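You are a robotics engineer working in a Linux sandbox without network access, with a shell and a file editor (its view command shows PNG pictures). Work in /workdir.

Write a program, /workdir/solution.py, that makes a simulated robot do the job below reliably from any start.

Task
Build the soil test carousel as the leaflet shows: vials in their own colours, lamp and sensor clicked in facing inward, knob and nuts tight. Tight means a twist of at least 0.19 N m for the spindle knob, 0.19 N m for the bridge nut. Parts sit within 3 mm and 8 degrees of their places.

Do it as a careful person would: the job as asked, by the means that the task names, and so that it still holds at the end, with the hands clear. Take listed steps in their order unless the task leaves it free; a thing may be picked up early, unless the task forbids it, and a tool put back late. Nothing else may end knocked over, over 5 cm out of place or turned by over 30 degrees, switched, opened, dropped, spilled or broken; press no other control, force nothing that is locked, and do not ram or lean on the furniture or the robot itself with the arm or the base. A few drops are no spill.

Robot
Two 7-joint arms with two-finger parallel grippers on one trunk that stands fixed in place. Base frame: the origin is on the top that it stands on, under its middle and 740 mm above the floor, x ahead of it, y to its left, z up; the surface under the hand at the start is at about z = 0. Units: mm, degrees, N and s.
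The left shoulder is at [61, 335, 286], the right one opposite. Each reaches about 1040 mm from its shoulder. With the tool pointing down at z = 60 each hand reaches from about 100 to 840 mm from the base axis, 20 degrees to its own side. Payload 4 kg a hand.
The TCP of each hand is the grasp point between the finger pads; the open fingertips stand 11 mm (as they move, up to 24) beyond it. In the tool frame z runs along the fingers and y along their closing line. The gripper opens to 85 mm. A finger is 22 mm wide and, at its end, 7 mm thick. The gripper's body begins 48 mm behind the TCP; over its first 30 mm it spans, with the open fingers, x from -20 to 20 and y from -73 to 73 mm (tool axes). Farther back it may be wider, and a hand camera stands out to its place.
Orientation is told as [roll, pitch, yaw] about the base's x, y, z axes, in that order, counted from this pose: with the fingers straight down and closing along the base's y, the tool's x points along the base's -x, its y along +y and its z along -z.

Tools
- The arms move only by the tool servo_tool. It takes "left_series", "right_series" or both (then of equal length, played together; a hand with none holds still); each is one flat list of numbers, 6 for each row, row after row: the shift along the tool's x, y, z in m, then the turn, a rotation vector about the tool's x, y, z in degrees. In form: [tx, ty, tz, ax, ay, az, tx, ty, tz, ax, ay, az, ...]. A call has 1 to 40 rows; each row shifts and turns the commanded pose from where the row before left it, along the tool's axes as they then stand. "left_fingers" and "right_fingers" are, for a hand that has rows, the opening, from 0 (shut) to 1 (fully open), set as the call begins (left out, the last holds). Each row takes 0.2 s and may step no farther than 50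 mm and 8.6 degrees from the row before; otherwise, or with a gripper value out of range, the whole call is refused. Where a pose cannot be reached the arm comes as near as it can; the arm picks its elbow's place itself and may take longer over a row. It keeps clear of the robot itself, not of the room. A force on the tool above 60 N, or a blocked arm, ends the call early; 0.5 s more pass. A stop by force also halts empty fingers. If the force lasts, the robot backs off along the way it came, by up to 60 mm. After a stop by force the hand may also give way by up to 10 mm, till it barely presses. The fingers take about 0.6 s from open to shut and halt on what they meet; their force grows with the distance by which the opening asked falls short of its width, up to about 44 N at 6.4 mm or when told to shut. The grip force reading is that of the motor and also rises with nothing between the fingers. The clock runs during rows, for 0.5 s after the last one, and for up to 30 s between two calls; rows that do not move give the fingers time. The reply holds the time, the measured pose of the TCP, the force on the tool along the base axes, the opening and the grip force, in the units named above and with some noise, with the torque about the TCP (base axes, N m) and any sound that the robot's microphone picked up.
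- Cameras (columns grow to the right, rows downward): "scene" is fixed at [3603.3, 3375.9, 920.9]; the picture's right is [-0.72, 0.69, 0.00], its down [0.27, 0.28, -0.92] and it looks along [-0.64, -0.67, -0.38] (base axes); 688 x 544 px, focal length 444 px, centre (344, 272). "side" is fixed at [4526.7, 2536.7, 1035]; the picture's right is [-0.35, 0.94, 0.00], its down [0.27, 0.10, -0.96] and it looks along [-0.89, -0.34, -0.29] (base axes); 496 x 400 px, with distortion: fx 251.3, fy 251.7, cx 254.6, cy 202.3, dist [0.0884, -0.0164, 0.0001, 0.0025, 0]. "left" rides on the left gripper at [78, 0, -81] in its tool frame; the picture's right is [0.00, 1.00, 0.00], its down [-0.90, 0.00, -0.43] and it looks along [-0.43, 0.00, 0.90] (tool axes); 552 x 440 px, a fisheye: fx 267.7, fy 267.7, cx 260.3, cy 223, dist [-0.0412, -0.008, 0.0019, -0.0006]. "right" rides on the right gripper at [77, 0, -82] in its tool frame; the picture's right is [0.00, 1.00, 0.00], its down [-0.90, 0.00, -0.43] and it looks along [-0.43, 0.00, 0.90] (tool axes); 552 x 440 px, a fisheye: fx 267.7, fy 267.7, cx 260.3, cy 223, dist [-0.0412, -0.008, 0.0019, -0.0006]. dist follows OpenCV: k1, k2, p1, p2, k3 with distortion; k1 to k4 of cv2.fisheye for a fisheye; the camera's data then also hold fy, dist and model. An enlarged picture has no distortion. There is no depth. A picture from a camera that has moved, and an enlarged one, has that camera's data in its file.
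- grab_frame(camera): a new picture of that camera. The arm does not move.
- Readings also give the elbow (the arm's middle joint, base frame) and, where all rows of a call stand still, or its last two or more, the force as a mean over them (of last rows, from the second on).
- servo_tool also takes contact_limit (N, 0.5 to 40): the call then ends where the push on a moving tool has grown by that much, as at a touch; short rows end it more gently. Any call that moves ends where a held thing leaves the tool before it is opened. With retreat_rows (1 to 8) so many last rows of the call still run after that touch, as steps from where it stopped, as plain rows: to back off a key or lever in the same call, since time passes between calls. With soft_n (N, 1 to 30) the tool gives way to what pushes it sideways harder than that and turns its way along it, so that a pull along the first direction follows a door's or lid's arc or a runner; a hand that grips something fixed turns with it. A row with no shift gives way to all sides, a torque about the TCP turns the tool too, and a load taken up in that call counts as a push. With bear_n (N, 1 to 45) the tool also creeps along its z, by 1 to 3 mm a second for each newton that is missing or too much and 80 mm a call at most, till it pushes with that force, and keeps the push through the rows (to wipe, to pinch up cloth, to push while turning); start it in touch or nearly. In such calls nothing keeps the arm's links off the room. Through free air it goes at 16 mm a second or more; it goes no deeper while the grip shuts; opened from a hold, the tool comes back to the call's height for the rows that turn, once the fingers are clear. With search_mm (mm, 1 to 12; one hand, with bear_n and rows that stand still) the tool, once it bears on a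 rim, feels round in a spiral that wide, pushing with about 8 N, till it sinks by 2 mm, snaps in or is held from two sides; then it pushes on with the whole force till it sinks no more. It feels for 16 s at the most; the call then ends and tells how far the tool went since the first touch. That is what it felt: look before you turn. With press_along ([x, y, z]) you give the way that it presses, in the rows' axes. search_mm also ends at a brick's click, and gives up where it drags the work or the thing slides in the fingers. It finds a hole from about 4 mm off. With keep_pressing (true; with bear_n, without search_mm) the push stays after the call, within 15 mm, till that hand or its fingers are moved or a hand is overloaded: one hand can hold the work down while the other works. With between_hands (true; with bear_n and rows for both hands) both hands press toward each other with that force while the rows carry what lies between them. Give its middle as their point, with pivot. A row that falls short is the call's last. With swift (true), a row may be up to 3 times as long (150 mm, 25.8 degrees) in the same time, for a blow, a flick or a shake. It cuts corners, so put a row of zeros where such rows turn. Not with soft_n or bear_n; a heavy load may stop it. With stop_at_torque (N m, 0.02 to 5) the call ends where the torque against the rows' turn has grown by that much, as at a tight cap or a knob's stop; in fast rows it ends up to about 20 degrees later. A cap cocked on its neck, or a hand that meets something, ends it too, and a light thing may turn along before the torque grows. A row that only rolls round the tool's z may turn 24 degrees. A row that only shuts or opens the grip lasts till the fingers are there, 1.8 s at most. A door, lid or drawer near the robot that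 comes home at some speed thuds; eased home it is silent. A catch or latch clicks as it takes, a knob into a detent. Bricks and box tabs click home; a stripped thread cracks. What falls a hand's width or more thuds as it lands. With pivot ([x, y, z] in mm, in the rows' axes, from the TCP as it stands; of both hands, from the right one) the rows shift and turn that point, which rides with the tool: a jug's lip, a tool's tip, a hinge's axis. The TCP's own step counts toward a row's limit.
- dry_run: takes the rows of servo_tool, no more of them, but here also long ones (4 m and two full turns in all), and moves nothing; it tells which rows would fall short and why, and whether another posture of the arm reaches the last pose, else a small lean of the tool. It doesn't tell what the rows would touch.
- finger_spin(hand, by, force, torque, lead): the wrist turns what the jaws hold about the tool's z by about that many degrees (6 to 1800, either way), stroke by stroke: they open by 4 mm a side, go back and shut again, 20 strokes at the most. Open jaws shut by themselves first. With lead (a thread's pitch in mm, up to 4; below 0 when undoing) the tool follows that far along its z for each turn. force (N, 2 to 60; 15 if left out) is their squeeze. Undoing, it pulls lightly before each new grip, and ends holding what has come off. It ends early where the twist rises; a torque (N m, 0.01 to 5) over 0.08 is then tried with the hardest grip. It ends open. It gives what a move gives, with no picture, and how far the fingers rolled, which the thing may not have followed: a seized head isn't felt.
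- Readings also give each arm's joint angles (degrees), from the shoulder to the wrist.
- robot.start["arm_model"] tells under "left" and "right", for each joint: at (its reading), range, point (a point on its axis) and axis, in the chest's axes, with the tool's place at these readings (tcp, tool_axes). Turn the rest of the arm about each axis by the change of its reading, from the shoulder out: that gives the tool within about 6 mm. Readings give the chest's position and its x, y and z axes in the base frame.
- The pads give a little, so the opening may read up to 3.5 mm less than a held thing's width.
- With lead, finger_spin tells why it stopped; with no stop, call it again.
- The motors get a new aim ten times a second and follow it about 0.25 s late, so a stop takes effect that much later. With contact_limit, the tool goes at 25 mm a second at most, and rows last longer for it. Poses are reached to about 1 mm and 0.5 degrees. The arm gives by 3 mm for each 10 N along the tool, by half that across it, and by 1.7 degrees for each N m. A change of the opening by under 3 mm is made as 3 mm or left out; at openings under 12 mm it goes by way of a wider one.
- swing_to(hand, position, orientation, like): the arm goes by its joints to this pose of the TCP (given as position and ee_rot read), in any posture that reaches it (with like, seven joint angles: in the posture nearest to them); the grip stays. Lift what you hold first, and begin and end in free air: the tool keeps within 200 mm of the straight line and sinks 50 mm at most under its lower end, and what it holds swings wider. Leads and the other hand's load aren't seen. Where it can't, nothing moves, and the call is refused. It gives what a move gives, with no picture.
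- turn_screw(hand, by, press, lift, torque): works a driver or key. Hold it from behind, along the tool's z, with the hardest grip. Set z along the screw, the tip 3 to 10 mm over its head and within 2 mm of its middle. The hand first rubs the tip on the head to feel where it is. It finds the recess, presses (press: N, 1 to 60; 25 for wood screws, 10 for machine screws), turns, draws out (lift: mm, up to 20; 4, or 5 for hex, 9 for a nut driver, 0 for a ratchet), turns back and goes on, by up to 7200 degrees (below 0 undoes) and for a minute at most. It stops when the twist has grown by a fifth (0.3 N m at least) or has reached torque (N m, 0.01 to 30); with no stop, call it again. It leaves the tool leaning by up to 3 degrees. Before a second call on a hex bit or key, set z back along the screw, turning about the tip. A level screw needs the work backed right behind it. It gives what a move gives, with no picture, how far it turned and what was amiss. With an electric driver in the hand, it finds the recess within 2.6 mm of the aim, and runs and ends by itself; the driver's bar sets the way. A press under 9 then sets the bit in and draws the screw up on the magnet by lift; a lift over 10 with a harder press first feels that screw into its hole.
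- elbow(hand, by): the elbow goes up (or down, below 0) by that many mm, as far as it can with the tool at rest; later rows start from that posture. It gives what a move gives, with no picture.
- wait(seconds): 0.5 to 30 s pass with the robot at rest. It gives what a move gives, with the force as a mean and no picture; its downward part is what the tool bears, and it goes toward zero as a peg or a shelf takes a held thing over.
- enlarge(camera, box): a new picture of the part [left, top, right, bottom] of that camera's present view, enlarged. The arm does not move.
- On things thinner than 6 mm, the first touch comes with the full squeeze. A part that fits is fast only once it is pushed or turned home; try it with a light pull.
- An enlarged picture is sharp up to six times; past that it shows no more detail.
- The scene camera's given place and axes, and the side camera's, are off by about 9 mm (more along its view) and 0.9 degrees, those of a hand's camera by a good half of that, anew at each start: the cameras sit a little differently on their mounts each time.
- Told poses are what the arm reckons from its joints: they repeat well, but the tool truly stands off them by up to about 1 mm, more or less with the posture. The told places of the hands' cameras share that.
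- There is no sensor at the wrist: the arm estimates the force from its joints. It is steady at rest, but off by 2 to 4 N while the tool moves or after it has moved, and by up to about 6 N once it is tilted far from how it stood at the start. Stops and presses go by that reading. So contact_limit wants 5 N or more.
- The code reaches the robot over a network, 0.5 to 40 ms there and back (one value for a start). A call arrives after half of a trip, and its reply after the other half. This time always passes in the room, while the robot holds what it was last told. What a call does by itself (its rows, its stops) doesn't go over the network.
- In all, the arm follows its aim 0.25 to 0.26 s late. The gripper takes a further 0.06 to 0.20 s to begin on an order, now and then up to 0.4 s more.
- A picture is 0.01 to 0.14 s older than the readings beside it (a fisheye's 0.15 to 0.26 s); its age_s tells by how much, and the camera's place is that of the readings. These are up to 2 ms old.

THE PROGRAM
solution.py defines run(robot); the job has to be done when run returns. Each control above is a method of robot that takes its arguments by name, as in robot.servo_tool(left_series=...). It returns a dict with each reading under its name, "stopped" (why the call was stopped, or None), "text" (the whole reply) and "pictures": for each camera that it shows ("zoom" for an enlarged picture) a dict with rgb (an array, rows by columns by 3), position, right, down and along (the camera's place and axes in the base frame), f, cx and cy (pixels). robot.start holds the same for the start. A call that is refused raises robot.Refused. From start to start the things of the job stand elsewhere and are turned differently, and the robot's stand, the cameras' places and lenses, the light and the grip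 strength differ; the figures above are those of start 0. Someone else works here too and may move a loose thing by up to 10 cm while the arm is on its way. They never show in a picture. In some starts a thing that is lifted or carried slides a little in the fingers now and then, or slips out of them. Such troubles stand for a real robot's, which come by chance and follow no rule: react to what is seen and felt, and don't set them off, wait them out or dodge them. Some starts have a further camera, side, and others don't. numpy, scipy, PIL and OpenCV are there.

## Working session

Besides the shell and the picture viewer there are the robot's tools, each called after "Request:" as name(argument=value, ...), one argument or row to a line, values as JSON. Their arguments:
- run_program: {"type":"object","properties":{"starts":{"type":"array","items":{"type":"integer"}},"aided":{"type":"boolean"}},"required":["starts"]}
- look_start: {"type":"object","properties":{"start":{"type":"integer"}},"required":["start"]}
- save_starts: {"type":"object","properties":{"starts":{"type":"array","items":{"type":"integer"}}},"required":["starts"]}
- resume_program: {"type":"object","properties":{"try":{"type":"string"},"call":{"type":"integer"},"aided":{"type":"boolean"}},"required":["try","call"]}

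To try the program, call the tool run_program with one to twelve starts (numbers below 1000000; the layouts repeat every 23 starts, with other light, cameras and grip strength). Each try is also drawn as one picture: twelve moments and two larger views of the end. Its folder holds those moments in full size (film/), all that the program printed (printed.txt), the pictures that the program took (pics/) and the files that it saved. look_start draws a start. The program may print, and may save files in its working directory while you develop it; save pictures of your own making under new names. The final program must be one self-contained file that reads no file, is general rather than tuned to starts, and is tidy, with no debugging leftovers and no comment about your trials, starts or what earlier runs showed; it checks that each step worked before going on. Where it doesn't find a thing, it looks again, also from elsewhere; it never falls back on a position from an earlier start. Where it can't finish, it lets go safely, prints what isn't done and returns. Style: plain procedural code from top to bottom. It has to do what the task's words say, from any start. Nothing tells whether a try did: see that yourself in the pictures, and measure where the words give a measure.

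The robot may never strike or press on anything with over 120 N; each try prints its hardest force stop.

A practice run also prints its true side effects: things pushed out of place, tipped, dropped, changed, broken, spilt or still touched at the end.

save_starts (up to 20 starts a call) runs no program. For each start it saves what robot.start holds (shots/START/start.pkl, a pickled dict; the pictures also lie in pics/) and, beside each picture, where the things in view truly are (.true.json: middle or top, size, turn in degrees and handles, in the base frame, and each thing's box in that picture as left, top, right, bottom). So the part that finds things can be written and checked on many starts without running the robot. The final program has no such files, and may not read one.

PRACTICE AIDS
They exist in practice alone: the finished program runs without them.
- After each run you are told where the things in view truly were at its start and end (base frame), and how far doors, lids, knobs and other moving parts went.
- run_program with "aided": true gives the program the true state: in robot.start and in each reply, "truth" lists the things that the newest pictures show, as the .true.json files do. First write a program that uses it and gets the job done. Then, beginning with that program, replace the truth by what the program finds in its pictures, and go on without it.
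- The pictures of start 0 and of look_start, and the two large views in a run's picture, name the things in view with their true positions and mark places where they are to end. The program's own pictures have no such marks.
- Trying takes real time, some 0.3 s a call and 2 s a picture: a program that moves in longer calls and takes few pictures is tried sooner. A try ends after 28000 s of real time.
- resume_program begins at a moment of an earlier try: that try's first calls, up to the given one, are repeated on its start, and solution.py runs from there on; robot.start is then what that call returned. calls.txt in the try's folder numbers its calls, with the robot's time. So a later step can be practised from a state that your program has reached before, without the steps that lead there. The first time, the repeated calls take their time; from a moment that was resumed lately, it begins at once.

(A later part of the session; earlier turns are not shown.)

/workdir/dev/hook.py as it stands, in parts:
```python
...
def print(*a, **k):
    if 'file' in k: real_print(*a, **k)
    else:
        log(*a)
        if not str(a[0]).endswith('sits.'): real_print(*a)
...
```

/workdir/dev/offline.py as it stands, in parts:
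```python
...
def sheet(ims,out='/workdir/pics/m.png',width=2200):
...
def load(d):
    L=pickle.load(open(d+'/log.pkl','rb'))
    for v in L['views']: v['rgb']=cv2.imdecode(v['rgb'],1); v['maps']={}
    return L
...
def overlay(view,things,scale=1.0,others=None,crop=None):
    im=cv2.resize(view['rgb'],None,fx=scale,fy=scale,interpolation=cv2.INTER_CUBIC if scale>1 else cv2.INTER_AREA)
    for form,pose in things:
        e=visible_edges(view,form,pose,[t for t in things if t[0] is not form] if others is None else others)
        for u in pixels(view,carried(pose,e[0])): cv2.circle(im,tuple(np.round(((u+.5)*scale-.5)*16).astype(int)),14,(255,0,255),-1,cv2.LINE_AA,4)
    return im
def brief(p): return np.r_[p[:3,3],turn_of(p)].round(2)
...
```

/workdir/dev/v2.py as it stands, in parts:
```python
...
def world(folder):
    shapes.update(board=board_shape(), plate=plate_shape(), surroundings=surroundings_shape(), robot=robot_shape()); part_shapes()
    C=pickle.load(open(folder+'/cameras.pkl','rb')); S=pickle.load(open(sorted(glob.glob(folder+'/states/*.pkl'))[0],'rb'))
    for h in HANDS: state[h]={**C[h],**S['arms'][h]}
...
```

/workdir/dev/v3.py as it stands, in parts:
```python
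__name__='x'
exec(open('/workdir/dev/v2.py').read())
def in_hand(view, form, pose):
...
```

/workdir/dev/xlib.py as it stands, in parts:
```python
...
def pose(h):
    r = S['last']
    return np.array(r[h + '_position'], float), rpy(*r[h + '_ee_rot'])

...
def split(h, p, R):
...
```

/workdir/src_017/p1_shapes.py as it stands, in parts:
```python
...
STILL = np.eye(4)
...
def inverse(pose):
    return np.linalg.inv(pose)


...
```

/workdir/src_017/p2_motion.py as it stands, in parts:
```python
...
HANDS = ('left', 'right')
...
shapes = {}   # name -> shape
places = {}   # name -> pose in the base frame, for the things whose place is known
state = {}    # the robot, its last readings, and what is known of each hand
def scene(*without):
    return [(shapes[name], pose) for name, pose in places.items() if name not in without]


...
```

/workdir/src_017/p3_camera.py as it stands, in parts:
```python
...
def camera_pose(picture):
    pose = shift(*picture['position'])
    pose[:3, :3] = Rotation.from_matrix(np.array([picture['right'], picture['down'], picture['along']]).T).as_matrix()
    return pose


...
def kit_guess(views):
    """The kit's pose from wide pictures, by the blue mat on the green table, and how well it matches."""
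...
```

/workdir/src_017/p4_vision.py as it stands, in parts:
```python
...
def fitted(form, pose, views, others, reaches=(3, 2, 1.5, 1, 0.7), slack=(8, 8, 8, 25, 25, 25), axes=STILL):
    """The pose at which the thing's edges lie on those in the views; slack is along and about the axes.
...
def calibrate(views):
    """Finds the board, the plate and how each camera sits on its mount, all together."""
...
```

```bash
cd /workdir; cat src/p8_hands.py src/p9_run.py; cat dev/hook.py dev/mk.sh dev/offline.py dev/sum.py
```

```text
# ---------------------------------------------------------------- taking

def holding(hand, width):
    return -4 < reading(hand, 'width') - width < 3


def bar(hand, pose):
    """Notes that the arm could not take up a pose."""
    state[hand]['barred'].append(pose)


def feel_way(hand, goal, step, limit):
    """Moves toward the goal until the tool meets something; gives the distance that is left."""
    left = np.inf
    for _ in range(8):
        glide(hand, [goal], step, contact_limit=limit)
        before, left = left, apart(goal, told(hand))[0]
        if not state['reply']['stopped'] or left > before - 0.7:
            break
    return left


def let_go(hand, width):
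    """Opens the fingers a little and draws the hand up."""
    glide(hand, [], opening=min(OPEN, max(width + NARROW, reading(hand, 'width'))), rest=4)
    glide(hand, [backed_off(state[hand]['aim'], 25)], 8)


def drift_of(hand, name):
    """How far from its known place the hand over a part sees it; None where it does not see it."""
    form = shapes[name]
    view = snap(hand, centre_of(name), form['radius'] + 12)
    seen, borne, count = fitted(form, places[name], [view], scene(name, 'surroundings'), slack=(2, 2, 0.1, 0.5, 0.5, 1))
    drift = carried(seen, form['centre']) - centre_of(name)
    return drift * [1, 1, 0] if borne > 0.35 * count and length(drift) < 3.5 else None


def reach_for(move):
    """Brings the open fingers round a part; tells whether they are."""
    hand, name, tool = move['hand'], move['name'], move['tool']
    top = carried(places[name], shapes[name]['corners'])[:, 2].max()
    tips = carried(backed_off(tool, 25), hand_shape(move['opening'])['fingers'])[:, 2].min()
    over = shift(z=max(0, top + 20 - tips)) @ backed_off(tool, 25)
    if not travel(hand, over, move['opening'], onward=[tool]):
        bar(hand, tool)
        return False
    drift = drift_of(hand, name)
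    if drift is None:
        before, drift = places[name], np.zeros(3)
        if not find_again(name) or moved(name, before) or not travel(hand, over, move['opening']):
            return False
    tool = shift(*drift) @ tool
    if feel_way(hand, backed_off(tool, 25), 10, 10) > 3 or feel_way(hand, tool, 4, 8) > 3:
        glide(hand, [backed_off(state[hand]['aim'], 25)], 8)
        bar(hand, tool)
        find_again(name)
        return False
    settle(hand, tool, [0, 0, tip_of(move['width'])])
    return True


def close_on(move):
    """Shuts the fingers on a part; where they do not hold it as meant, lets go and looks."""
    hand = move['hand']
    glide(hand, [], opening=0, rest=5)
    if holding(hand, move['width']):
        return True
    let_go(hand, move['opening'] - NARROW)
    find_again(move['name'])
    return False


def measured_grasp(hand, name, grasp):
    """How the hand really holds a part, which may have slid or swung between the pads."""
    form, tool = shapes[name], told(hand)
    pose = tool @ inverse(grasp)
    view = snap(hand, carried(pose, form['centre']), form['radius'] + 15)
    pads = tool @ shift(z=tip_of(view['opening']) - 10)

    def merit(fit):
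        slide, swing = apart(pads, fit[0] @ inverse(pose) @ pads)
        return fit[1] - 0.3 * fit[2] - 0.5 * slide - 0.15 * swing

    starts = []
    for angle in range(-32, 33, 4):
        swung = pads @ turn(angle * Y) @ inverse(pads) @ pose
        edges = visible_edges(view, form, swung, [])
        for x, z in itertools.product(np.arange(-4.5, 5, 1.5), range(-4, 13, 4)) if len(edges[0]) else ():
            start = shift(*tool[:3, :3] @ [x, 0, z]) @ swung
            _, _, misses, strengths, _ = edge_misses(view, start, edges, 1.5)
            starts.append((start, np.sqrt(strengths) @ np.exp(-misses ** 2), len(misses)))
    firm = fitted(form, pose, [view], [], (2, 1.5, 1, 0.7), (0.5, 0.2, 0.15, 0.3, 0.5, 0.3), tool)
    slid = max([firm] + [fitted(form, start[0], [view], [], (1.5, 1, 0.7, 0.7), (2, 0.2, 2, 0.3, 3, 0.3), tool)
                         for start in sorted(starts, key=merit)[-8:]], key=merit)
    return inverse(slid[0] if merit(slid) > merit(firm) + 2 + 0.03 * firm[2] else firm[0]) @ tool


# ---------------------------------------------------------------- putting

TIGHT = 0.3      # N m
FIRM_PUSH = 50   # N
PROBES = 1.7 * np.array([(0, 0), (1, 0), (-1, 0), (0, 1), (0, -1), (2, 0), (-2, 0),
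                         (1, 1), (-1, 1), (-1, -1), (1, -1), (3, 0), (-3, 0)])


def seen_goal(hand, name, grasp, goal, rise):
    """The part's seat as the hand over it sees it."""
    form, base = shapes[name], SEATS[name][0]
    view = snap(hand, goal[:3, 3] + (rise - 15) * Z / 2, form['radius'] + 45)
    others = [*scene(base, 'surroundings'), (form, told(hand) @ inverse(grasp))]
    seen, borne, count = fitted(shapes[base], places[base], [view], others, slack=(1.5, 1.5, 0.1, 0.02, 0.02, 0.3))
    return seen @ inverse(places[base]) @ goal if borne > 0.3 * count else goal


def insert(hand, name, grasp, goal, rise):
    """Lowers a part into its seat, feeling round where it meets the rim; tells whether it went in."""
    form, foot = shapes[name], inverse(grasp)[:3, 3]
    tool = seen_goal(hand, name, grasp, goal, rise) @ grasp
    height, rim = rise - 10, rise - 15
    for probe in PROBES:
        aside = shift(*(tool[:3, :2] @ probe * [1, 1, 0]))
        glide(hand, [shift(z=height) @ aside @ tool], 6, rest=1)
        settle(hand, shift(z=height) @ aside @ tool, foot)
        feel_way(hand, shift(z=form['proud'] - 4 - height) @ state[hand]['aim'], 2, 7)
        height = carried(told(hand), foot)[2] - goal[2, 3]
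        if height < form['proud'] + 1.6:
            return True
        if height < max(rim / 2, rim - 14):
            feel_way(hand, shift(z=-1 - height) @ state[hand]['aim'], 2, 12)
            return True
        height += 3.5
        if feel_way(hand, shift(z=3.5) @ state[hand]['aim'], 2, 7) > 2.5:
            return True
    return feel_way(hand, shift(z=rise - height) @ state[hand]['aim'], 4, 7) > 3


def set_down(hand, name, grasp, goal, rise):
    """Lowers a part until it stands on the mat; tells whether it does."""
    tool = goal @ grasp
    glide(hand, [shift(z=rise) @ tool, shift(z=8) @ tool], 6, rest=1)
    if feel_way(hand, shift(z=-4) @ tool, 1, 5) < 10:
        return True
    bar(hand, tool)
    glide(hand, [shift(z=rise) @ tool], 6)
    return False


def tighten(hand, name):
    """Screws down what is between the fingers, until it twice in a row takes the whole twist."""
    firm = 0
    for _ in range(8):
        state['reply'] = state['robot'].finger_spin(hand=hand, by=1800, force=15, torque=TIGHT, lead=1.0)
        state[hand]['aim'] = told(hand)
        firm = firm + 1 if 'torque asked' in (state['reply']['stopped'] or '') else 0
        if firm == 2:
            fastened.add(name)
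            return


def deliver(move):
    """Carries the part in the hand to its seat, or else to a rest, and lets it go there.

    Tells whether it stayed in the hand until then.
    """
    hand, name, grasp, width = move['hand'], move['name'], move['grasp'], move['width']
    form, to_seat = shapes[name], True
    for _ in range(8):
        goal, rise = move['goal'], move['rise']
        load = carried(inverse(grasp), np.vstack([form['corners'], form['skin'][::5, 0]]))
        arrived = travel(hand, shift(z=rise) @ goal @ grasp, load=[load], onward=[goal @ grasp])
        glide(hand, [], rest=2)
        if reading(hand, 'width') < 4:
            return False
        planned, grasp = grasp, measured_grasp(hand, name, grasp)
        slide, swing = apart(planned, grasp)
        if not arrived:
            bar(hand, goal @ planned)
        elif move['kind'] == 'seat' and not holding(hand, width):
            to_seat = False
        elif slide < 3 and swing < 3:
            if (insert if move['kind'] == 'seat' else set_down)(hand, name, grasp, goal, rise):
                break
            to_seat = to_seat and move['kind'] != 'seat'
        move = best_goal(name, grasp[None], np.array([width]), {hand: np.zeros(1)}, height_maps(), to_seat) or move
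    else:
        feel_way(hand, shift(z=-200) @ state[hand]['aim'], 3, 7)
    places[name] = told(hand) @ inverse(grasp)
    if form['screw'] and started(name):
        tighten(hand, name)
        places[name] = seat_of(name)
    let_go(hand, width)
    return True


def carry_out(move):
    """Takes a part, brings it to its goal and looks how it sits there."""
    hand, name = move['hand'], move['name']
    if not reach_for(move) or not close_on(move):
        return
    del places[name]
    fastened.discard(name)
    glide(hand, [backed_off(state[hand]['aim'], 25)], 6)
    if reading(hand, 'width') > 4 and deliver(move):
        find_again(name)
    else:
        find([name], told(hand)[:3, 3] * [1, 1, 0] + 20 * Z)


def press_home(name):
    """Pushes a part that has started in its seat all the way in, with the fingertips on its top."""
    form, rise = shapes[name], misfit(name)[2] + 12
    end = carried(seat_of(name), form['corners'].max(0) * Z) + tip_of(form['press']) * Z
    poses = np.array([tool_pose(end, heading) for heading in range(0, 360, 15)])
    costs = np.array([burden(hand, poses, np.full(len(poses), form['press'] + NARROW), rise, height_maps(name))
                      + 0.3 * state[hand]['parked'] for hand in HANDS])
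    side, number = divmod(costs.argmin(), len(poses))
    hand, over = HANDS[side], shift(z=rise) @ poses[number]
    if np.isinf(costs.min()) or not travel(hand, over, form['press'], onward=[poses[number]]):
        bar(hand, poses[number])
        return
    settle(hand, over)
    idle = reading(hand, 'ft_force')
    feel_way(hand, shift(z=-20) @ state[hand]['aim'], 2, 7)
    for _ in range(30):
        force = reading(hand, 'ft_force') - idle
        if force[2] > FIRM_PUSH or 'snap' in state['reply']['text']:
            fastened.add(name)
            break
        if told(hand)[2, 3] < end[2] - 3:
            break
        aside = 0.08 * force[:2] + 0.5 * (end - told(hand)[:3, 3])[:2]
        down = min(8, 1 + 0.25 * (FIRM_PUSH - force[2]))
        glide(hand, [shift(*aside, -down) @ state[hand]['aim']], 3, rest=2, loaded=True)
    glide(hand, [shift(z=-rise) @ over, over], 8)
    places[name] = seat_of(name)
    find_again(name)


def retighten(name):
    """Screws down a part that stands loose on its thread."""
    move = best_move(name)
    if move and move['kind'] == 'seat' and reach_for(move):
        tighten(move['hand'], name)
        let_go(move['hand'], move['width'])
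        places[name] = seat_of(name)
        find_again(name)


# ---------------------------------------------------------------- the steps

def misfit(name):
    """A part's pose, as like its seat as may be, and how far it is from that: aside, above and in angle."""
    form, seat = shapes[name], seat_of(name)
    pose = min(alikes(form, places[name]), key=lambda pose: apart(pose, seat)[1])
    offset = carried(pose, form['centre']) - carried(seat, form['centre'])
    return pose, length(offset[:2]), offset[2], unlike(form, pose, seat)


def started(name):
    """Whether a part that has to be screwed down or pressed home stands in its seat, ready for that."""
    _, aside, above, angle = misfit(name)
    return aside < 4 and -3 < above < shapes[name]['proud'] + 3 and angle < 10 and shapes[name]['proud'] > 0


def sits(name):
    _, aside, above, angle = misfit(name)
    return aside < 2.8 and abs(above) < 2.2 and angle < 6 and (name in fastened or not shapes[name]['proud'])


def next_move(names):
    """The easiest move for one of the parts, or else one that takes a neighbour out of the way."""
    moves = []
    for name in names:
        moves += filter(None, [best_move(name)])
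        if moves and moves[-1]['cost'] < 1:
            break
    if moves:
        return min(moves, key=lambda move: move['cost'])
    loose = [name for name in places if name in SEATS and name not in built and name != names[0]]
    loose = sorted((length(centre_of(name) - centre_of(names[0])) - shapes[name]['radius'], name) for name in loose)
    near = [name for distance, name in loose if distance < 110]
    near.sort(key=lambda name: best_move(names[0], without=[name]) is None)
    return next(filter(None, (best_move(name, to_seat=False) for name in near)), None)


def do_step(names):
    """Seats the parts of one step of the leaflet; tells whether all of them sit."""
    for _ in range(10 + 4 * len(names)):
        if not find(names):
            return False
        for name in names:
            if name not in built and sits(name):
                places[name] = misfit(name)[0]
                built.add(name)
                print(f'The {name} sits.')
        left = [name for name in names if name not in built]
        if not left:
            return True
        loose = next(filter(started, left), None)
        if loose:
            (retighten if shapes[loose]['screw'] else press_home)(loose)
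        elif move := next_move(left):
            carry_out(move)
        else:
            find_again(left[0])
    return False


# ---------------------------------------------------------------- the job

def prepare(robot):
    state.update(robot=robot, reply=robot.start)
    for hand in HANDS:
        state[hand] = dict(mount=STILL, aim=told(hand), parked=False, barred=[])
        state[hand]['lens'] = view_of(hand, robot.start['pictures'][hand])
    shapes.update(board=board_shape(), plate=plate_shape(), surroundings=surroundings_shape(), robot=robot_shape(),
                  bearing=bearing_shape(), carousel=carousel_shape(), knob=nut_shape('red'), bridge=bridge_shape(),
                  lamp=module_shape('yellow'), sensor=module_shape('teal'), funnel=funnel_shape())
    shapes.update({f'{colour} vial': vial_shape(colour) for colour in RING_ANGLE})
    for number in (1, 2):
        shapes.update({f'spacer {number}': spacer_shape(), f'nut {number}': nut_shape('black')})


def sort_pairs():
    """Gives each of two like parts the post on its own side."""
    for first, second in [('spacer 1', 'spacer 2'), ('nut 1', 'nut 2')]:
        if first in places and second in places and across_kit(centre_of(first)) > across_kit(centre_of(second)):
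            places[first], places[second] = places[second], places[first]


def run(robot):
    prepare(robot)
    if find_kit():
        find(list(SEATS))
        sort_pairs()
        for step in STEPS:
            if not do_step(step):
                break
    for hand in HANDS:
        park(hand)
    undone = [name for name in SEATS if name not in built]
    print('Not done: ' + ', '.join(undone) + '.' if undone else 'The carousel is built.')


# ================================================================ development hooks
import pickle, time, os, traceback
LOG = open('log.txt', 'w', buffering=1)
CALLS = [0]
np.set_printoptions(suppress=True, linewidth=200, precision=2)
def log(*a): print(f"[{CALLS[0]} {state['reply']['time_s']:.0f}s]", *a, file=LOG)
def kit(p):
    q = inverse(places['plate']) @ p
    return f"({q[0,3]:.1f},{q[1,3]:.1f},{q[2,3]:.1f} t{angle_between(q[:3,2],Z):.1f})"
class Spy:
    def __init__(self, robot): self.robot = robot; self.start = robot.start; self.Refused = robot.Refused
    def __getattr__(self, tool):
        def call(**kw):
            rep = getattr(self.robot, tool)(**kw)
            CALLS[0] += 1
            if tool == 'dry_run':
                if 'fall short' in rep['text']: log('DRY', rep['text'][:300].replace('\n', ' | '))
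            elif tool in ('servo_tool', 'finger_spin'):
                h = kw.get('hand') or ('left' if 'left_series' in kw else 'right')
                opt = {k: v for k, v in kw.items() if 'series' not in k and k not in ('press_along', 'hand') and 'fingers' not in k}
                extra = [l for l in rep['text'].split('\n') if 'joints allow' not in l and 'stops so far' not in l and not l.startswith(('stopped', 'left_', 'right_', 'chest', 'time_s'))]
                if opt or extra or who2() == 'press_home' or rep['stopped'] or kw.get(h + '_fingers') == 0:
                    p = inverse(places['plate']) @ [*rep[h + '_position'], 1] if 'plate' in places else [0, 0, 0]
                    log('   ', h[0], opt, np.round(p[:3], 1), rep[h + '_ee_rot'], 'F', rep[h + '_ft_force'], 'w', rep[h + '_width'], (rep['stopped'] or '')[:110].replace('the force on the tool changed by as much as was asked; the commanded pose now l', 'F~'), ' | '.join(extra)[:300])
            return rep
        return call
def spy(name, after=None, before=None):
    inner = globals()[name]
    def outer(*a, **k):
        if before: before(*a, **k)
        r = inner(*a, **k)
        if after: after(r, *a, **k)
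        return r
    globals()[name] = outer
def lean_of(p): return round(float(angle_between(p[:3, 2], -Z)))
def who():
    import sys
    f = sys._getframe(3)
    return f.f_code.co_name
def who2():
    import sys
    return sys._getframe(3).f_code.co_name
def keep(view, tag, **more):
    os.makedirs('views', exist_ok=True)
    pickle.dump(dict(view={k: v for k, v in view.items() if k not in ('maps', 'known', 'covered', 'rgb')}, rgb=cv2.imencode('.png', view['rgb'])[1], places=dict(places), **more), open(f'views/{view.get("call", 0):04d}_{tag}.pkl', 'wb'))
def after_fit(r, form, pose, views, *a, **k):
    w = who()
    if w in ('drift_of', 'seen_goal', 'follow_plate'):
        d = carried(r[0], form['centre']) - carried(pose, form['centre'])
        ax = views[0]['tool'][:3, :3]
        log('  fit', w, f'{r[1]:.0f}/{r[2]:.0f}', 'd', (d @ ax if w != 'follow_plate' else d).round(2), 'rot', (turn_of(r[0] @ inverse(pose)) @ ax).round(1))
        if w != 'follow_plate': keep(views[0], w, pose=pose, name=next(n for n in shapes if shapes[n] is form))
LAST = [None]
def after_grasp(r, hand, name, grasp):
    v = LAST[0]; pads = shift(z=tip_of(v['opening']) - 10); q = inverse(pads) @ inverse(r) @ grasp @ pads
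    _, b, c = fitted(shapes[name], v['tool'] @ inverse(r), [v], [], (0.7,), (0.01,) * 6)
    log(f'  grasp {name} {b:.0f}/{c:.0f} x{q[0,3]:.1f} y{q[1,3]:.1f} z{q[2,3]:.1f} a{turn_of(q)[1]:.1f}')
    keep(v, 'measured_grasp', pose=v['tool'] @ inverse(grasp), name=name)
def after_snap(v, *a, **k): v['call'] = CALLS[0]; LAST[0] = v
def after_search(r, name, centres, views, hint=None):
    log('  search', name, len(views), 'None' if r[0] is None else kit(r[0]), np.round(r[1], 2), round(r[2], 1))
    if hint is not None:
        for v in views: keep(v, 'examine', pose=hint, name=name, found=r[0])
def checkpoint(move):
    os.makedirs('states', exist_ok=True)
    pickle.dump(dict(places=dict(places), built=set(built), fastened=set(fastened), arms={h: {k: state[h][k] for k in ('mount', 'aim', 'parked', 'barred')} for h in HANDS}), open(f'states/{CALLS[0]}.pkl', 'wb'))
    g = move['grasp']
    log('MOVE', move['name'], move['hand'], move['kind'], f"cost {move['cost']:.1f} lean {lean_of(move['tool'])}/{lean_of(move['goal'] @ g)} w{move['width']}/{move['opening']} grasp {g[:3,3].round(1)} from {kit(places[move['name']])} to {kit(move['goal'])} cpu {time.process_time():.0f}")
def after_kit(r):
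    pickle.dump({h: {k: state[h][k] for k in ('lens', 'colours')} for h in HANDS}, open('cameras.pkl', 'wb'))
    for h in HANDS: log('mount', h, state[h]['mount'][:3, 3], turn_of(state[h]['mount']))
    log('plate', places['plate'][:3, 3], turn_of(places['plate']), 'board', places['board'][:3, 3])
spy('measured_grasp', after_grasp); spy('press_home', None, lambda name: log('PRESS', name)); spy('retighten', None, lambda name: log('RETIGHTEN', name)); spy('seen_goal', lambda r, *a: log('  goal', kit(r))); spy('fitted', after_fit); spy('snap', after_snap); spy('search', after_search); spy('carry_out', None, checkpoint); spy('find_kit', after_kit)
spy('insert', lambda r, hand, name, grasp, goal, rise: log('  insert', name, r, kit(told(hand) @ inverse(grasp))))
spy('misfit', lambda r, name: r[1] < 15 and who() == 'sits' and log('  misfit', name, np.round(r[1:], 1)))
spy('bar', lambda r, hand, pose: log('  BAR', hand, kit(pose)))
spy('find', None, lambda names, near=None: any(n not in places for n in names) and log('FIND', [n for n in names if n not in places][:3], near))
real_run = run
real_print = print
def print(*a, **k):
    if 'file' in k: real_print(*a, **k)
    else:
        log(*a)
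        if not str(a[0]).endswith('sits.'): real_print(*a)
def run(robot):
    try:
        if RESUME: resumed(Spy(robot))
        else: real_run(Spy(robot))
    except Exception:
        log(traceback.format_exc()); real_print(traceback.format_exc()[-600:])
    real_print('calls', CALLS[0], 'time', state['reply']['time_s'], 'cpu', round(time.process_time()))
def restore(robot):
    folder, call = RESUME[:2]
    CALLS[0] = call
    S = pickle.load(open(f'{folder}/states/{call}.pkl', 'rb')); C = pickle.load(open(f'{RESUME[2] if len(RESUME) > 2 else folder}/cameras.pkl', 'rb'))
    real_view = view_of
    globals()['view_of'] = lambda *a: None
    robot.start = dict(robot.start, pictures=dict(left=0, right=0))
    prepare(robot)
    globals()['view_of'] = real_view
    for h in HANDS: state[h].update(C[h]); state[h].update(S['arms'][h])
    places.update(S['places']); built.update(S['built']); fastened.update(S.get('fastened', built))
def resumed(robot):
    restore(robot)
    for step in STEPS:
        if not do_step(step) or UNTIL in step: break
    for hand in HANDS: park(hand)
RESUME = None
UNTIL = None
#!/bin/bash
# usage: mk.sh [extra python lines]
cd /workdir; cat src/p*.py dev/hook.py > solution.py; for l in "$@"; do echo "$l" >> solution.py; done; python -m py_compile solution.py && wc -l solution.py
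import sys, pickle, glob, json, time, os
for f in sorted(glob.glob('/workdir/src/p*.py')): exec(compile(open(f).read(), f, 'exec'))
def truth_kit(s):
    T=[]
    for f in glob.glob(f'/workdir/shots/{s%23}/pics/*.true.json'): T+=json.load(open(f))['things']
    b=[t for t in T if t['name']=='funnel bridge'][0]
    return shift(*b['centre'][:2])@turn((b['yaw']-90)*Z)@shift(12.5,-228)
def sheet(ims,out='/workdir/pics/m.png',width=2200):
    rows=[[]]
    for i in ims:
        if sum(k.shape[1] for k in rows[-1])+i.shape[1]>width: rows.append([])
        rows[-1].append(i)
    W=np.zeros((sum(max(k.shape[0] for k in r) for r in rows),width,3),np.uint8);y=0
    for r in rows:
        x=0
        for k in r: W[y:y+k.shape[0],x:x+k.shape[1]]=k;x+=k.shape[1]
        y+=max(k.shape[0] for k in r)
    cv2.imwrite(out,W[...,::-1])
def load(d):
    L=pickle.load(open(d+'/log.pkl','rb'))
    for v in L['views']: v['rgb']=cv2.imdecode(v['rgb'],1); v['maps']={}
    return L
DATA=sorted(glob.glob('/workdir/runs/011_*')+glob.glob('/workdir/runs/012_*'),key=lambda d:int(d.split('start')[1]))
def setup(L):
    for h in HANDS: state[h]=dict(mount=STILL)
    places.clear()
    shapes.update(board=board_shape(), plate=plate_shape(), surroundings=surroundings_shape(), robot=robot_shape())
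    places.update(robot=STILL,board=L['kit'],plate=L['kit'],surroundings=L['kit'])
    for h in HANDS: state[h]['colours']=colour_tables([v for v in L['views'] if v['hand']==h and v['tag'] in ('plate','survey')])
def overlay(view,things,scale=1.0,others=None,crop=None):
    im=cv2.resize(view['rgb'],None,fx=scale,fy=scale,interpolation=cv2.INTER_CUBIC if scale>1 else cv2.INTER_AREA)
    for form,pose in things:
        e=visible_edges(view,form,pose,[t for t in things if t[0] is not form] if others is None else others)
        for u in pixels(view,carried(pose,e[0])): cv2.circle(im,tuple(np.round(((u+.5)*scale-.5)*16).astype(int)),14,(255,0,255),-1,cv2.LINE_AA,4)
    return im
def brief(p): return np.r_[p[:3,3],turn_of(p)].round(2)
np.set_printoptions(suppress=True,linewidth=200)
NAMES={'spindle bearing':'bearing','vial carousel':'carousel','spindle knob':'knob','test lamp':'lamp','colour sensor':'sensor','long spacer0':'spacer 1','long spacer1':'spacer 2','funnel bridge':'bridge','feed funnel':'funnel','bridge nut0':'nut 1','bridge nut1':'nut 2',**{c+' vial':c+' vial' for c in RING_ANGLE}}
def part_shapes():
    shapes.update({'bearing':bearing_shape(),'carousel':carousel_shape(),'knob':nut_shape('red'),'lamp':module_shape('yellow'),'sensor':module_shape('teal'),'bridge':bridge_shape(),'funnel':funnel_shape()})
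    shapes.update({c+' vial':vial_shape(c) for c in RING_ANGLE})
    for k in '12': shapes['nut '+k]=nut_shape('black'); shapes['spacer '+k]=spacer_shape()
def calibrated(d):
    C=pickle.load(open('/workdir/dev/cal.pkl','rb')); L=load(d); setup(L); places.update(C[d][0]); part_shapes()
    for h in HANDS: state[h]['mount']=C[d][1][h]
    return L
import sys,re,collections
for d in sys.argv[1:]:
    L=open(d+'/log.txt').read().split('\n')
    moves=collections.Counter(); 
    for l in L:
        m=re.search(r'MOVE (.*?) (left|right) (\w+) cost',l)
        if m: moves[m[1]]+=1
    print('==',d,{k:v for k,v in moves.items() if v>1})
    cur=''; stops=shown=0; pressing=False
    for l in L:
        if 'MOVE' in l: cur=re.search(r'MOVE (.*?) (left|right)',l)[1]
        if 'DRY' in l: stops+=1
        elif re.search(r'FIND|BAR|RETIGHTEN|Error|Not done|out of reach|left the|thud|crack',l) and "'carousel', 'knob'" not in l and not (pressing and 'left the' in l):
            shown+=1
            if shown<14: print('  ',cur,'|',re.sub(r'\{.*?\} | F \[.*?\]','',l)[:170])
        if 'PRESS' in l: pressing=True
        if 'MOVE' in l: pressing=False
        m=re.search(r'grasp (.*) (\d+)/(\d+) x(\S+) y(\S+) z(\S+) a(\S+)',l)
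        if m and (abs(float(m[4]))>1.6 or abs(float(m[6]))>1 or abs(float(m[7]))>2 or int(m[2])<0.35*int(m[3])): print('  ',l[:120])
        if 'insert' in l and 'False' in l: print('  ',l[:120])
        m=re.search(r'misfit (.*) \[\s*(\S+)\s+(\S+)\s+(\S+)\s*\]',l)
        if m and (float(m[2])>1.8 or 1.4<abs(float(m[3]))<50 and m[1] not in('lamp','sensor') or float(m[4])>3): print('  ',l[:120])
    print('   dry refusals',stops,'|',[l for l in L if 'built' in l or 'Not done' in l])
```

```bash
cd /workdir; cat dev/show.sh; for s in 0 1 3 6; do echo == $s; grep -E "mount|plate \[" runs/017_start$s/log.txt; grep -E "fit (drift_of|seen_goal)|  grasp|MOVE" runs/017_start$s/log.txt | cut -c1-120 | head -0; done; grep -E "fit (drift_of|seen_goal|follow)|  grasp|MOVE" runs/017_start3/log.txt | cut -c1-130 | head -120
```

```text
#!/bin/bash
# show.sh folder from to
awk -v a=$2 -v b=$3 '{n=substr($1,2)+0} n>=a && n<=b' /workdir/runs/$1/log.txt | grep -v DRY | sed -E "s/\{'contact_limit': ([0-9]+)\}/L\1/; s/stopped in row ([0-9]+) \((left|right) hand\): (F~|the force on the tool changed).*/STOP\1/; s/ +/ /g; s/\{'by.*'lead': 1.0\}/spin/" | cut -c1-${4:-170}
== 0
[40 77s] mount left [-4.35  7.9   3.61] [-0.28  0.75  0.05]
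[40 77s] mount right [ 2.95 -1.53 -7.61] [-0.03 -0.12 -0.24]
[40 77s] plate [499.89 187.76   0.01] [-0.   -0.   90.15] board [499.59 187.55   0.  ]
== 1
[38 62s] mount left [-1.06 -5.52  7.38] [ 0.05 -0.56 -0.16]
[38 62s] mount right [ 1.96 -1.85 -0.31] [-0.25 -0.19 -0.32]
[38 62s] plate [ 587.31 -200.63    0.  ] [-0.    0.    0.05] board [ 586.71 -200.34    0.  ]
== 3
[38 65s] mount left [ -2.     7.01 -10.59] [-0.08  0.67 -0.37]
[38 65s] mount right [-8.15 -2.05  1.81] [-0.5   0.    1.06]
[38 65s] plate [487.22  -9.12   0.  ] [ 0.    0.   44.77] board [486.36  -8.6    0.  ]
== 6
[38 65s] mount left [2.96 7.28 2.52] [ 0.43 -0.11 -0.45]
[38 65s] mount right [ 1.99 -5.55 -0.49] [0.06 0.06 0.02]
[38 65s] plate [487.97  -0.62  -0.  ] [-0.   -0.   -0.05] board [487.9   -1.01  -0.  ]
[271 446s] MOVE bearing left seat cost 1.5 lean 26/0 w33/48 grasp [ 0.   0.  25.4] from (182.2,69.5,6.9 t25.8) to (0.0,0.0,26.0 t0
[275 459s]   fit drift_of 69/113 d [-0.16  0.38  0.1 ] rot [-0.1  0.7 -0.1]
[287 475s]   grasp bearing 52/114 x0.8 y-0.6 z0.1 a0.7
[288 475s]   fit seen_goal 86/178 d [-1.34 -0.34 -0.07] rot [ 0.  -0.  -0.2]
[304 495s]   fit follow_plate 29/52 d [-0.15  0.63  0.  ] rot [ 0.   0.  -0.3]
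[333 533s]   fit follow_plate 23/51 d [ 0.34 -0.25  0.  ] rot [ 0.  0. -0.]
[333 533s] MOVE carousel right seat cost 0.7 lean 0/0 w26/41 grasp [ 0. -0. 52.] from (-63.8,-184.9,11.4 t0.0) to (0.0,-0.0,38.0 t
[337 549s]   fit drift_of 339/468 d [ 0.56 -1.75 -0.03] rot [-0.4 -0.1  0.4]
[346 560s]   grasp carousel 242/362 x-0.3 y-1.5 z0.6 a-0.2
[347 560s]   fit seen_goal 118/184 d [ 0.14  0.05 -0.07] rot [-0.   0.   0.5]
[362 585s]   fit follow_plate 221/378 d [-0.62  0.38  0.  ] rot [-0.  -0.   0.6]
[362 585s] MOVE knob right seat cost 0.8 lean 0/0 w25/40 grasp [ 0.   0.  32.1] from (-35.0,-342.1,12.2 t0.0) to (-0.0,0.0,86.0 t0
[365 591s]   fit drift_of 37/72 d [ 0.48 -1.18  0.07] rot [-0.1 -0.3 -0. ]
[377 608s]   grasp knob 19/70 x0.6 y-0.2 z0.1 a-0.0
[378 608s]   fit seen_goal 30/102 d [ 0.28  0.15 -0.02] rot [-0.   0.   1.4]
[406 821s]   fit follow_plate 33/62 d [-0.13 -0.54  0.  ] rot [0.  0.  0.2]
[406 821s] MOVE green vial left seat cost 0.7 lean 0/0 w18/33 grasp [ 0.   0.  54.4] from (159.6,288.8,10.9 t0.0) to (38.8,-0.3,41
[410 837s]   fit drift_of 95/138 d [-0.81 -1.25 -0.02] rot [-0.1 -0.  -0.1]
[422 852s]   grasp green vial 72/144 x0.6 y0.2 z0.0 a-0.4
[423 852s]   fit seen_goal 156/245 d [ 0.98  0.16 -0.07] rot [-0.  -0.   0.1]
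[438 872s]   fit follow_plate 52/89 d [0.47 0.13 0.  ] rot [-0.   0.  -0.7]
[438 872s] MOVE orange vial left seat cost 0.5 lean 0/0 w18/33 grasp [ 0.   0.  42.4] from (-80.2,140.9,11.0 t0.0) to (-19.6,33.6,
[441 881s]   fit drift_of 88/140 d [-0.2  -0.45 -0.02] rot [-0.1 -0.   0. ]
[450 894s]   grasp orange vial 66/124 x0.4 y-0.2 z0.1 a-0.8
[451 894s]   fit seen_goal 205/293 d [ 0.39 -0.78 -0.08] rot [-0.  -0.   0.8]
[467 915s]   fit follow_plate 64/120 d [ 0.25 -0.09  0.  ] rot [-0.  -0.  -0.1]
[467 915s] MOVE red vial left seat cost 0.7 lean 10/10 w18/33 grasp [ 3.9  0.  44.1] from (61.3,329.0,11.4 t0.0) to (-39.2,-0.1,41
[470 928s]   fit drift_of 99/144 d [-0.01 -0.01 -0.  ] rot [-0.1 -0.1 -0.2]
[479 943s]   grasp red vial 61/126 x0.4 y-0.8 z0.0 a-0.6
[480 943s]   fit seen_goal 155/253 d [-0.45 -0.88  0.05] rot [0.1 0.  0.8]
[496 964s]   fit follow_plate 19/34 d [ 0.76 -0.62  0.  ] rot [-0.   0.   0.1]
[496 964s] MOVE purple vial left seat cost 0.7 lean 10/10 w18/33 grasp [ 3.9  0.  44.1] from (94.9,373.1,-0.1 t0.0) to (-19.7,-33.
[499 972s]   fit drift_of 89/144 d [-0.67  0.35  0.09] rot [-0.1  0.1  0.3]
[507 986s]   grasp purple vial 56/127 x0.3 y-0.2 z-0.0 a-0.4
[508 986s]   fit seen_goal 146/230 d [-0.76 -0.58  0.11] rot [ 0.1 -0.   0.7]
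[524 1006s]   fit follow_plate 50/80 d [-0.12  0.39  0.  ] rot [0.  0.  0.1]
[524 1006s] MOVE blue vial right seat cost 1.1 lean 10/10 w18/33 grasp [ 3.5  0.  54.1] from (-88.2,402.1,0.1 t0.0) to (19.3,-34.0
[529 1026s]   fit drift_of 93/144 d [-0.21 -1.57  0.05] rot [-0.5 -0.5  0.1]
[539 1040s] MOVE yellow vial right seat cost 1.0 lean 10/10 w18/33 grasp [ 4.2  0.  46. ] from (-72.0,352.2,11.8 t0.0) to (19.4,33
[542 1047s]   fit drift_of 82/144 d [ 2.77 -1.53 -0.43] rot [-0.4 -0.4  0. ]
[554 1064s]   grasp yellow vial 33/122 x-1.5 y-0.7 z-0.1 a0.3
[555 1064s]   fit seen_goal 119/189 d [ 2.24 -3.13 -0.34] rot [ 0.1 -0.   0.7]
[570 1084s]   fit follow_plate 71/114 d [-1.8   0.66  0.  ] rot [-0.  -0.   0.3]
[570 1084s] MOVE blue vial right seat cost 0.9 lean 10/10 w18/33 grasp [ 4.6  0.  60. ] from (-89.7,401.5,-1.1 t0.8) to (19.3,-34.
[573 1091s]   fit drift_of 90/144 d [ 0.54 -0.61 -0.11] rot [ 0.1 -0.3 -0.1]
[581 1102s]   grasp blue vial 72/129 x0.8 y-1.2 z0.0 a-0.3
[582 1102s]   fit seen_goal 127/206 d [ 1.69 -1.44 -0.28] rot [ 0.1 -0.   0.5]
[597 1123s]   fit follow_plate 69/108 d [0.56 0.38 0.  ] rot [0.  0.  0.1]
[597 1123s] MOVE lamp right lying cost 9.6 lean 15/15 w30/45 grasp [ 0.  19.1 16.9] from (90.5,-382.6,12.2 t89.7) to (-8.2,-268.7,
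[600 1130s]   fit drift_of 99/140 d [0.91 0.05 0.23] rot [0.1 0.4 0.2]
[612 1145s]   grasp lamp 57/139 x0.2 y-1.2 z0.2 a0.4
[624 1162s] MOVE lamp right upright cost 6.0 lean 30/60 w30/45 grasp [ 0.  14.5 30.4] from (-8.1,-270.5,23.2 t89.6) to (8.9,-252.2
[627 1169s]   fit drift_of 100/163 d [ 1.12 -2.59 -0.49] rot [-0.3 -0.4 -0.1]
[639 1187s]   grasp lamp 81/147 x1.6 y-1.2 z0.2 a-0.3
[651 1205s] MOVE lamp right seat cost 0.9 lean 10/10 w30/45 grasp [ 0.  -2.4 59.5] from (8.6,-251.8,10.9 t0.0) to (26.2,-78.0,27.0
[654 1212s]   fit drift_of 65/82 d [ 0.53 -1.14 -0.21] rot [-0.5  0.3 -0. ]
[665 1224s]   grasp lamp 32/69 x0.3 y-0.8 z0.0 a0.1
[666 1224s]   fit seen_goal 103/200 d [ 0.78 -1.17 -0.14] rot [-0.  0. -0.]
[677 1239s]   fit follow_plate 71/128 d [ 0.41 -0.08  0.  ] rot [ 0.  0. -0.]
[695 1263s]   fit follow_plate 60/105 d [-0.25  0.7   0.  ] rot [-0.   0.   0.1]
[698 1272s]   fit follow_plate 62/123 d [-0.07 -0.17 -0.  ] rot [ 0. -0. -0.]
[698 1272s] MOVE sensor right lying cost 10.5 lean 1/0 w52/67 grasp [12.8 -0.  26. ] from (28.9,138.5,26.4 t89.6) to (-10.2,-267.3
[701 1282s]   fit drift_of 93/162 d [ 0.56 -2.47  0.06] rot [-0.3  0.1  0.9]
[710 1295s]   grasp sensor 50/159 x0.3 y-1.0 z0.1 a-0.1
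[722 1312s] MOVE sensor left upright cost 6.3 lean 45/45 w29/44 grasp [11.9  2.4 51.9] from (-11.1,-266.5,25.8 t89.6) to (11.7,-24
[726 1329s]   fit drift_of 73/97 d [-0.8   0.29  0.69] rot [-0.3 -0.2 -0.3]
[736 1342s] MOVE sensor left upright cost 6.2 lean 45/45 w29/44 grasp [11.9  2.5 51.9] from (-10.2,-268.6,27.5 t90.1) to (71.6,-21
[739 1348s]   fit drift_of 55/90 d [-1.06 -0.18 -1.02] rot [0.3 0.1 0.4]
[749 1363s]   grasp sensor 57/86 x-2.0 y0.2 z2.5 a-0.6
[753 1366s]   grasp sensor 56/86 x0.2 y-0.2 z-0.0 a-0.2
[765 1384s] MOVE sensor right seat cost 1.5 lean 10/10 w30/45 grasp [ 0.   3.4 65.4] from (72.2,-212.2,12.7 t0.0) to (26.2,78.0,27
[769 1401s]   fit drift_of 59/84 d [ 0.46 -1.83  0.14] rot [-0.3 -0.2  0.8]
[781 1417s]   grasp sensor 34/80 x-0.4 y-0.4 z0.0 a-0.1
[782 1417s]   fit seen_goal 41/153 d [0.97 2.46 0.18] rot [ 0. -0. -0.]
[869 1518s]   grasp sensor 43/77 x-0.0 y-0.7 z0.1 a-0.1
[881 1535s] MOVE sensor right seat cost 1.0 lean 10/10 w30/45 grasp [-0.  -2.9 62.5] from (9.2,-249.9,10.7 t0.0) to (26.2,78.0,27.
[884 1540s]   fit drift_of 83/149 d [ 0.79 -2.52  0.11] rot [-0.2  0.1  0.2]
[893 1554s]   grasp sensor 64/149 x-0.2 y-0.7 z-0.0 a0.3
[894 1554s]   fit seen_goal 81/140 d [1.51 0.66 0.21] rot [-0. -0.  0.]
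[906 1569s]   fit follow_plate 78/151 d [-0.68 -1.51 -0.  ] rot [-0.   0.  -0.1]
[923 1591s]   fit follow_plate 66/126 d [-0.54  0.71  0.  ] rot [-0.  0.  0.]
[923 1591s] MOVE spacer 1 right seat cost 0.5 lean 1/0 w18/33 grasp [ 0.   0.  53.4] from (-85.2,-317.1,13.9 t0.5) to (-38.8,-74.0
[926 1602s]   fit drift_of 57/108 d [ 2.7  -2.57  0.04] rot [-0.9 -0.7 -0.2]
[932 1608s] MOVE spacer 1 right seat cost 0.5 lean 2/0 w18/33 grasp [ 0.   0.  53.4] from (-86.4,-316.7,8.9 t2.3) to (-38.8,-74.0,
[935 1614s]   fit drift_of 46/93 d [ 0.68 -1.29 -0.02] rot [ 0.8 -0.2  0. ]
[946 1629s]   grasp spacer 1 31/83 x-5.4 y-0.6 z1.7 a6.3
[950 1633s]   grasp spacer 1 30/82 x-0.3 y-0.3 z0.0 a-0.1
[951 1633s]   fit seen_goal 115/226 d [ 2.29 -0.99 -0.27] rot [-0.  0.  0.]
[966 1653s]   fit follow_plate 71/133 d [1.53 0.3  0.  ] rot [-0.  -0.   0.1]
[969 1661s]   fit follow_plate 84/176 d [-0.24 -0.28  0.  ] rot [ 0.  0. -0.]
```

```bash
cd /workdir; ls runs/017_start3 runs/017_start3/pics | head -40; ls runs/017_start3/pics | wc -l; nproc; free -g; df -h /workdir | tail -1; du -sh runs
```

```text
runs/017_start3:
calls.txt
cameras.pkl
film
film.png
log.txt
pics
printed.txt
solution.py
states
views

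runs/017_start3/pics:
000_left.json
000_left.png
000_right.json
000_right.png
000_scene.json
000_scene.png
000_side.json
000_side.png
005_zoom.json
005_zoom.png
009_zoom.json
009_zoom.png
012_zoom.json
012_zoom.png
016_zoom.json
016_zoom.png
019_zoom.json
019_zoom.png
022_zoom.json
022_zoom.png
028_zoom.json
028_zoom.png
031_zoom.json
031_zoom.png
035_zoom.json
035_zoom.png
039_zoom.json
548
2
               total        used        free      shared  buff/cache   available
Mem:               3           0           3           0           0           3
Swap:              0           0           0
/dev/vda        252G  3.5G   78G   5% /
1.9G	runs
```

```bash
cd /workdir; cat runs/017_start3/pics/005_zoom.json; echo; cat runs/017_start3/pics/000_right.json | head -c 900; echo; head -45 runs/017_start3/calls.txt | cut -c1-150; cat dev/v2.py
```

```text
{"position": [461.0, -42.2, 266.3], "right": [-0.8679, 0.4968, 0.0024], "down": [0.4489, 0.7822, 0.4321], "along": [0.2127, 0.3761, -0.9018], "f": 420.9, "cx": 273.9, "cy": 452.2, "age_s": 0.221}
{"position": [405.0, -251.0, 364.5], "right": [-0.0004, 1.0, 0.001], "down": [0.9027, -0.0001, 0.4302], "along": [0.4302, 0.0011, -0.9027], "f": 267.7, "cx": 260.3, "cy": 223.0, "fy": 267.7, "dist": [-0.0412, -0.008, 0.0019, -0.0006], "model": "fisheye", "age_s": 0.222}
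1 8.2 s servo_tool
2 8.2 s dry_run
3 10.7 s servo_tool
4 10.7 s enlarge
5 10.8 s dry_run
6 15.3 s servo_tool
7 15.3 s enlarge
8 15.4 s dry_run
9 19.1 s servo_tool
10 19.1 s enlarge
11 19.1 s dry_run
12 27.3 s servo_tool
13 27.3 s enlarge
14 27.3 s dry_run
15 29.0 s servo_tool
16 29.1 s enlarge
17 29.1 s dry_run
18 32.2 s servo_tool
19 32.2 s enlarge
20 37.6 s servo_tool
21 37.6 s dry_run
22 44.3 s servo_tool
23 44.3 s enlarge
24 44.4 s dry_run
25 48.9 s servo_tool
26 48.9 s enlarge
27 49.0 s dry_run
28 52.3 s servo_tool
29 52.3 s enlarge
30 52.4 s dry_run
31 60.1 s servo_tool
32 60.1 s enlarge
33 60.1 s dry_run
34 62.5 s servo_tool
35 62.5 s enlarge
36 62.5 s dry_run
37 65.4 s servo_tool
38 65.4 s enlarge
39 67.2 s dry_run
40 72.3 s servo_tool
41 72.3 s enlarge
42 72.3 s dry_run
43 77.3 s servo_tool
44 77.3 s enlarge
45 77.3 s dry_run
exec(open('/workdir/dev/offline.py').read())
def world(folder):
    shapes.update(board=board_shape(), plate=plate_shape(), surroundings=surroundings_shape(), robot=robot_shape()); part_shapes()
    C=pickle.load(open(folder+'/cameras.pkl','rb')); S=pickle.load(open(sorted(glob.glob(folder+'/states/*.pkl'))[0],'rb'))
    for h in HANDS: state[h]={**C[h],**S['arms'][h]}
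def opened(f):
    D=pickle.load(open(f,'rb')); D['view'].update(rgb=cv2.imdecode(D['rgb'],1),maps={}); places.clear(); places.update(D['places']); return D
if __name__=='__main__':
    ims=[]
    for f in sys.argv[1:]:
        world(f.split('/views')[0]); D=opened(f)
        ims.append(overlay(D['view'],[(shapes[D['name']],D['pose'])]))
    sheet(ims,width=1700)
```

```bash
cd /workdir; cat > dev/c1.py <<'EOF'
__name__='x'
exec(open('/workdir/dev/v2.py').read())
def picture(f):
    J=json.load(open(f)); J['rgb']=cv2.imread(f.replace('.json','.png'))[...,::-1].copy(); return J
def cal_views(folder):
    views=[]
    for i,f in enumerate(sorted(glob.glob(folder+'/pics/*_zoom.json'),key=lambda f:int(os.path.basename(f).split('_')[0]))[:12]):
        P=picture(f); hand=HANDS[i//6]; lens=state[hand]['lens']
        v={k:P[k] for k in ('rgb','f','cx','cy')}; pose=camera_pose(P)
        v.update(hand=hand,pose=pose,tool=pose@inverse(lens['pose'])@lens['tool'],maps={},opening=85); views.append(v)
    return views
def start(folder):
    world(folder); places.clear()
    kit,match=kit_guess([dict(state[h]['lens'],maps={}) for h in HANDS if not state[h].update(mount=STILL)][:2]) if False else (None,None)
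    for h in HANDS: state[h]['mount']=STILL
    kit,match=kit_guess([state[h]['lens'] for h in HANDS])
    places.update(robot=STILL,board=kit,plate=kit,surroundings=kit)
    return cal_views(folder),match
if sys.argv[0].endswith('c1.py'):
    views,match=start(sys.argv[1]); print(match,brief(places['board']))
    calibrate(views)
    for h in HANDS: print(h,brief(state[h]['mount']))
    print(brief(places['plate']),brief(places['board']))
    for v in views:
        for n in ('plate','board'):
            p,b,c=fitted(shapes[n],places[n],[v],scene(n),slack=(2,2,.01,.01,.01,.3))
            print(v['hand'],n,f'{b:.0f}/{c:.0f}',((p[:3,3]-places[n][:3,3])@v['tool'][:3,:3]).round(2),end=' ')
        print()
    sheet([overlay(v,[(shapes[n],places[n]) for n in ('plate','board')]) for v in views[6:]],width=2000)
EOF
OMP_NUM_THREADS=1 timeout 300 python dev/c1.py runs/017_start3
```

```text
0.6839566780130651 [482.  -4.   0.   0.   0.  45.]
left [ -2.     7.   -10.58  -0.08   0.67  -0.37]
right [-8.16 -2.04  1.82 -0.49  0.    1.06]
[487.22  -9.12   0.     0.     0.    44.76] [486.37  -8.61   0.     0.     0.    44.63]
left plate 315/505 [ 0.11 -0.08 -0.  ] left board 184/240 [ 0.17 -0.53 -0.  ] 
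left plate 288/601 [ 0.57  0.14 -0.12] left board 87/140 [ 0.87  0.07 -0.23] 
left plate 262/552 [ 0.14  0.35 -0.06] left board 29/51 [ 1.24  0.4  -0.51] 
left plate 268/574 [-1.04 -0.48  0.46] left board 141/216 [-1.36 -0.39  0.56] 
left plate 224/406 [-0.56 -0.97  0.39] left board 154/248 [-0.22 -2.06  0.49] 
left plate 310/536 [ 0.08  0.23 -0.  ] left board 400/576 [ 0.18 -0.49  0.  ] 
right plate 298/481 [-2.07 -0.52  0.  ] right board 135/172 [-0.89  0.46  0.  ] 
right plate 301/534 [ 1.07 -1.69 -0.78] right board 42/65 [-0.28  0.49  0.22] 
right plate 291/568 [ 2.36 -0.74 -0.54] right board 111/149 [ 1.9  -0.08 -0.23] 
right plate 280/550 [ 0.48  0.96 -0.2 ] right board 267/425 [ 0.87  2.58 -0.36] 
right plate 349/583 [-0.9  -0.03 -0.  ] right board 205/277 [-0.27  0.4  -0.  ] 
right plate 252/420 [-0.85 -0.68  0.  ] right board 397/549 [-0.58 -0.8   0.  ] 
```

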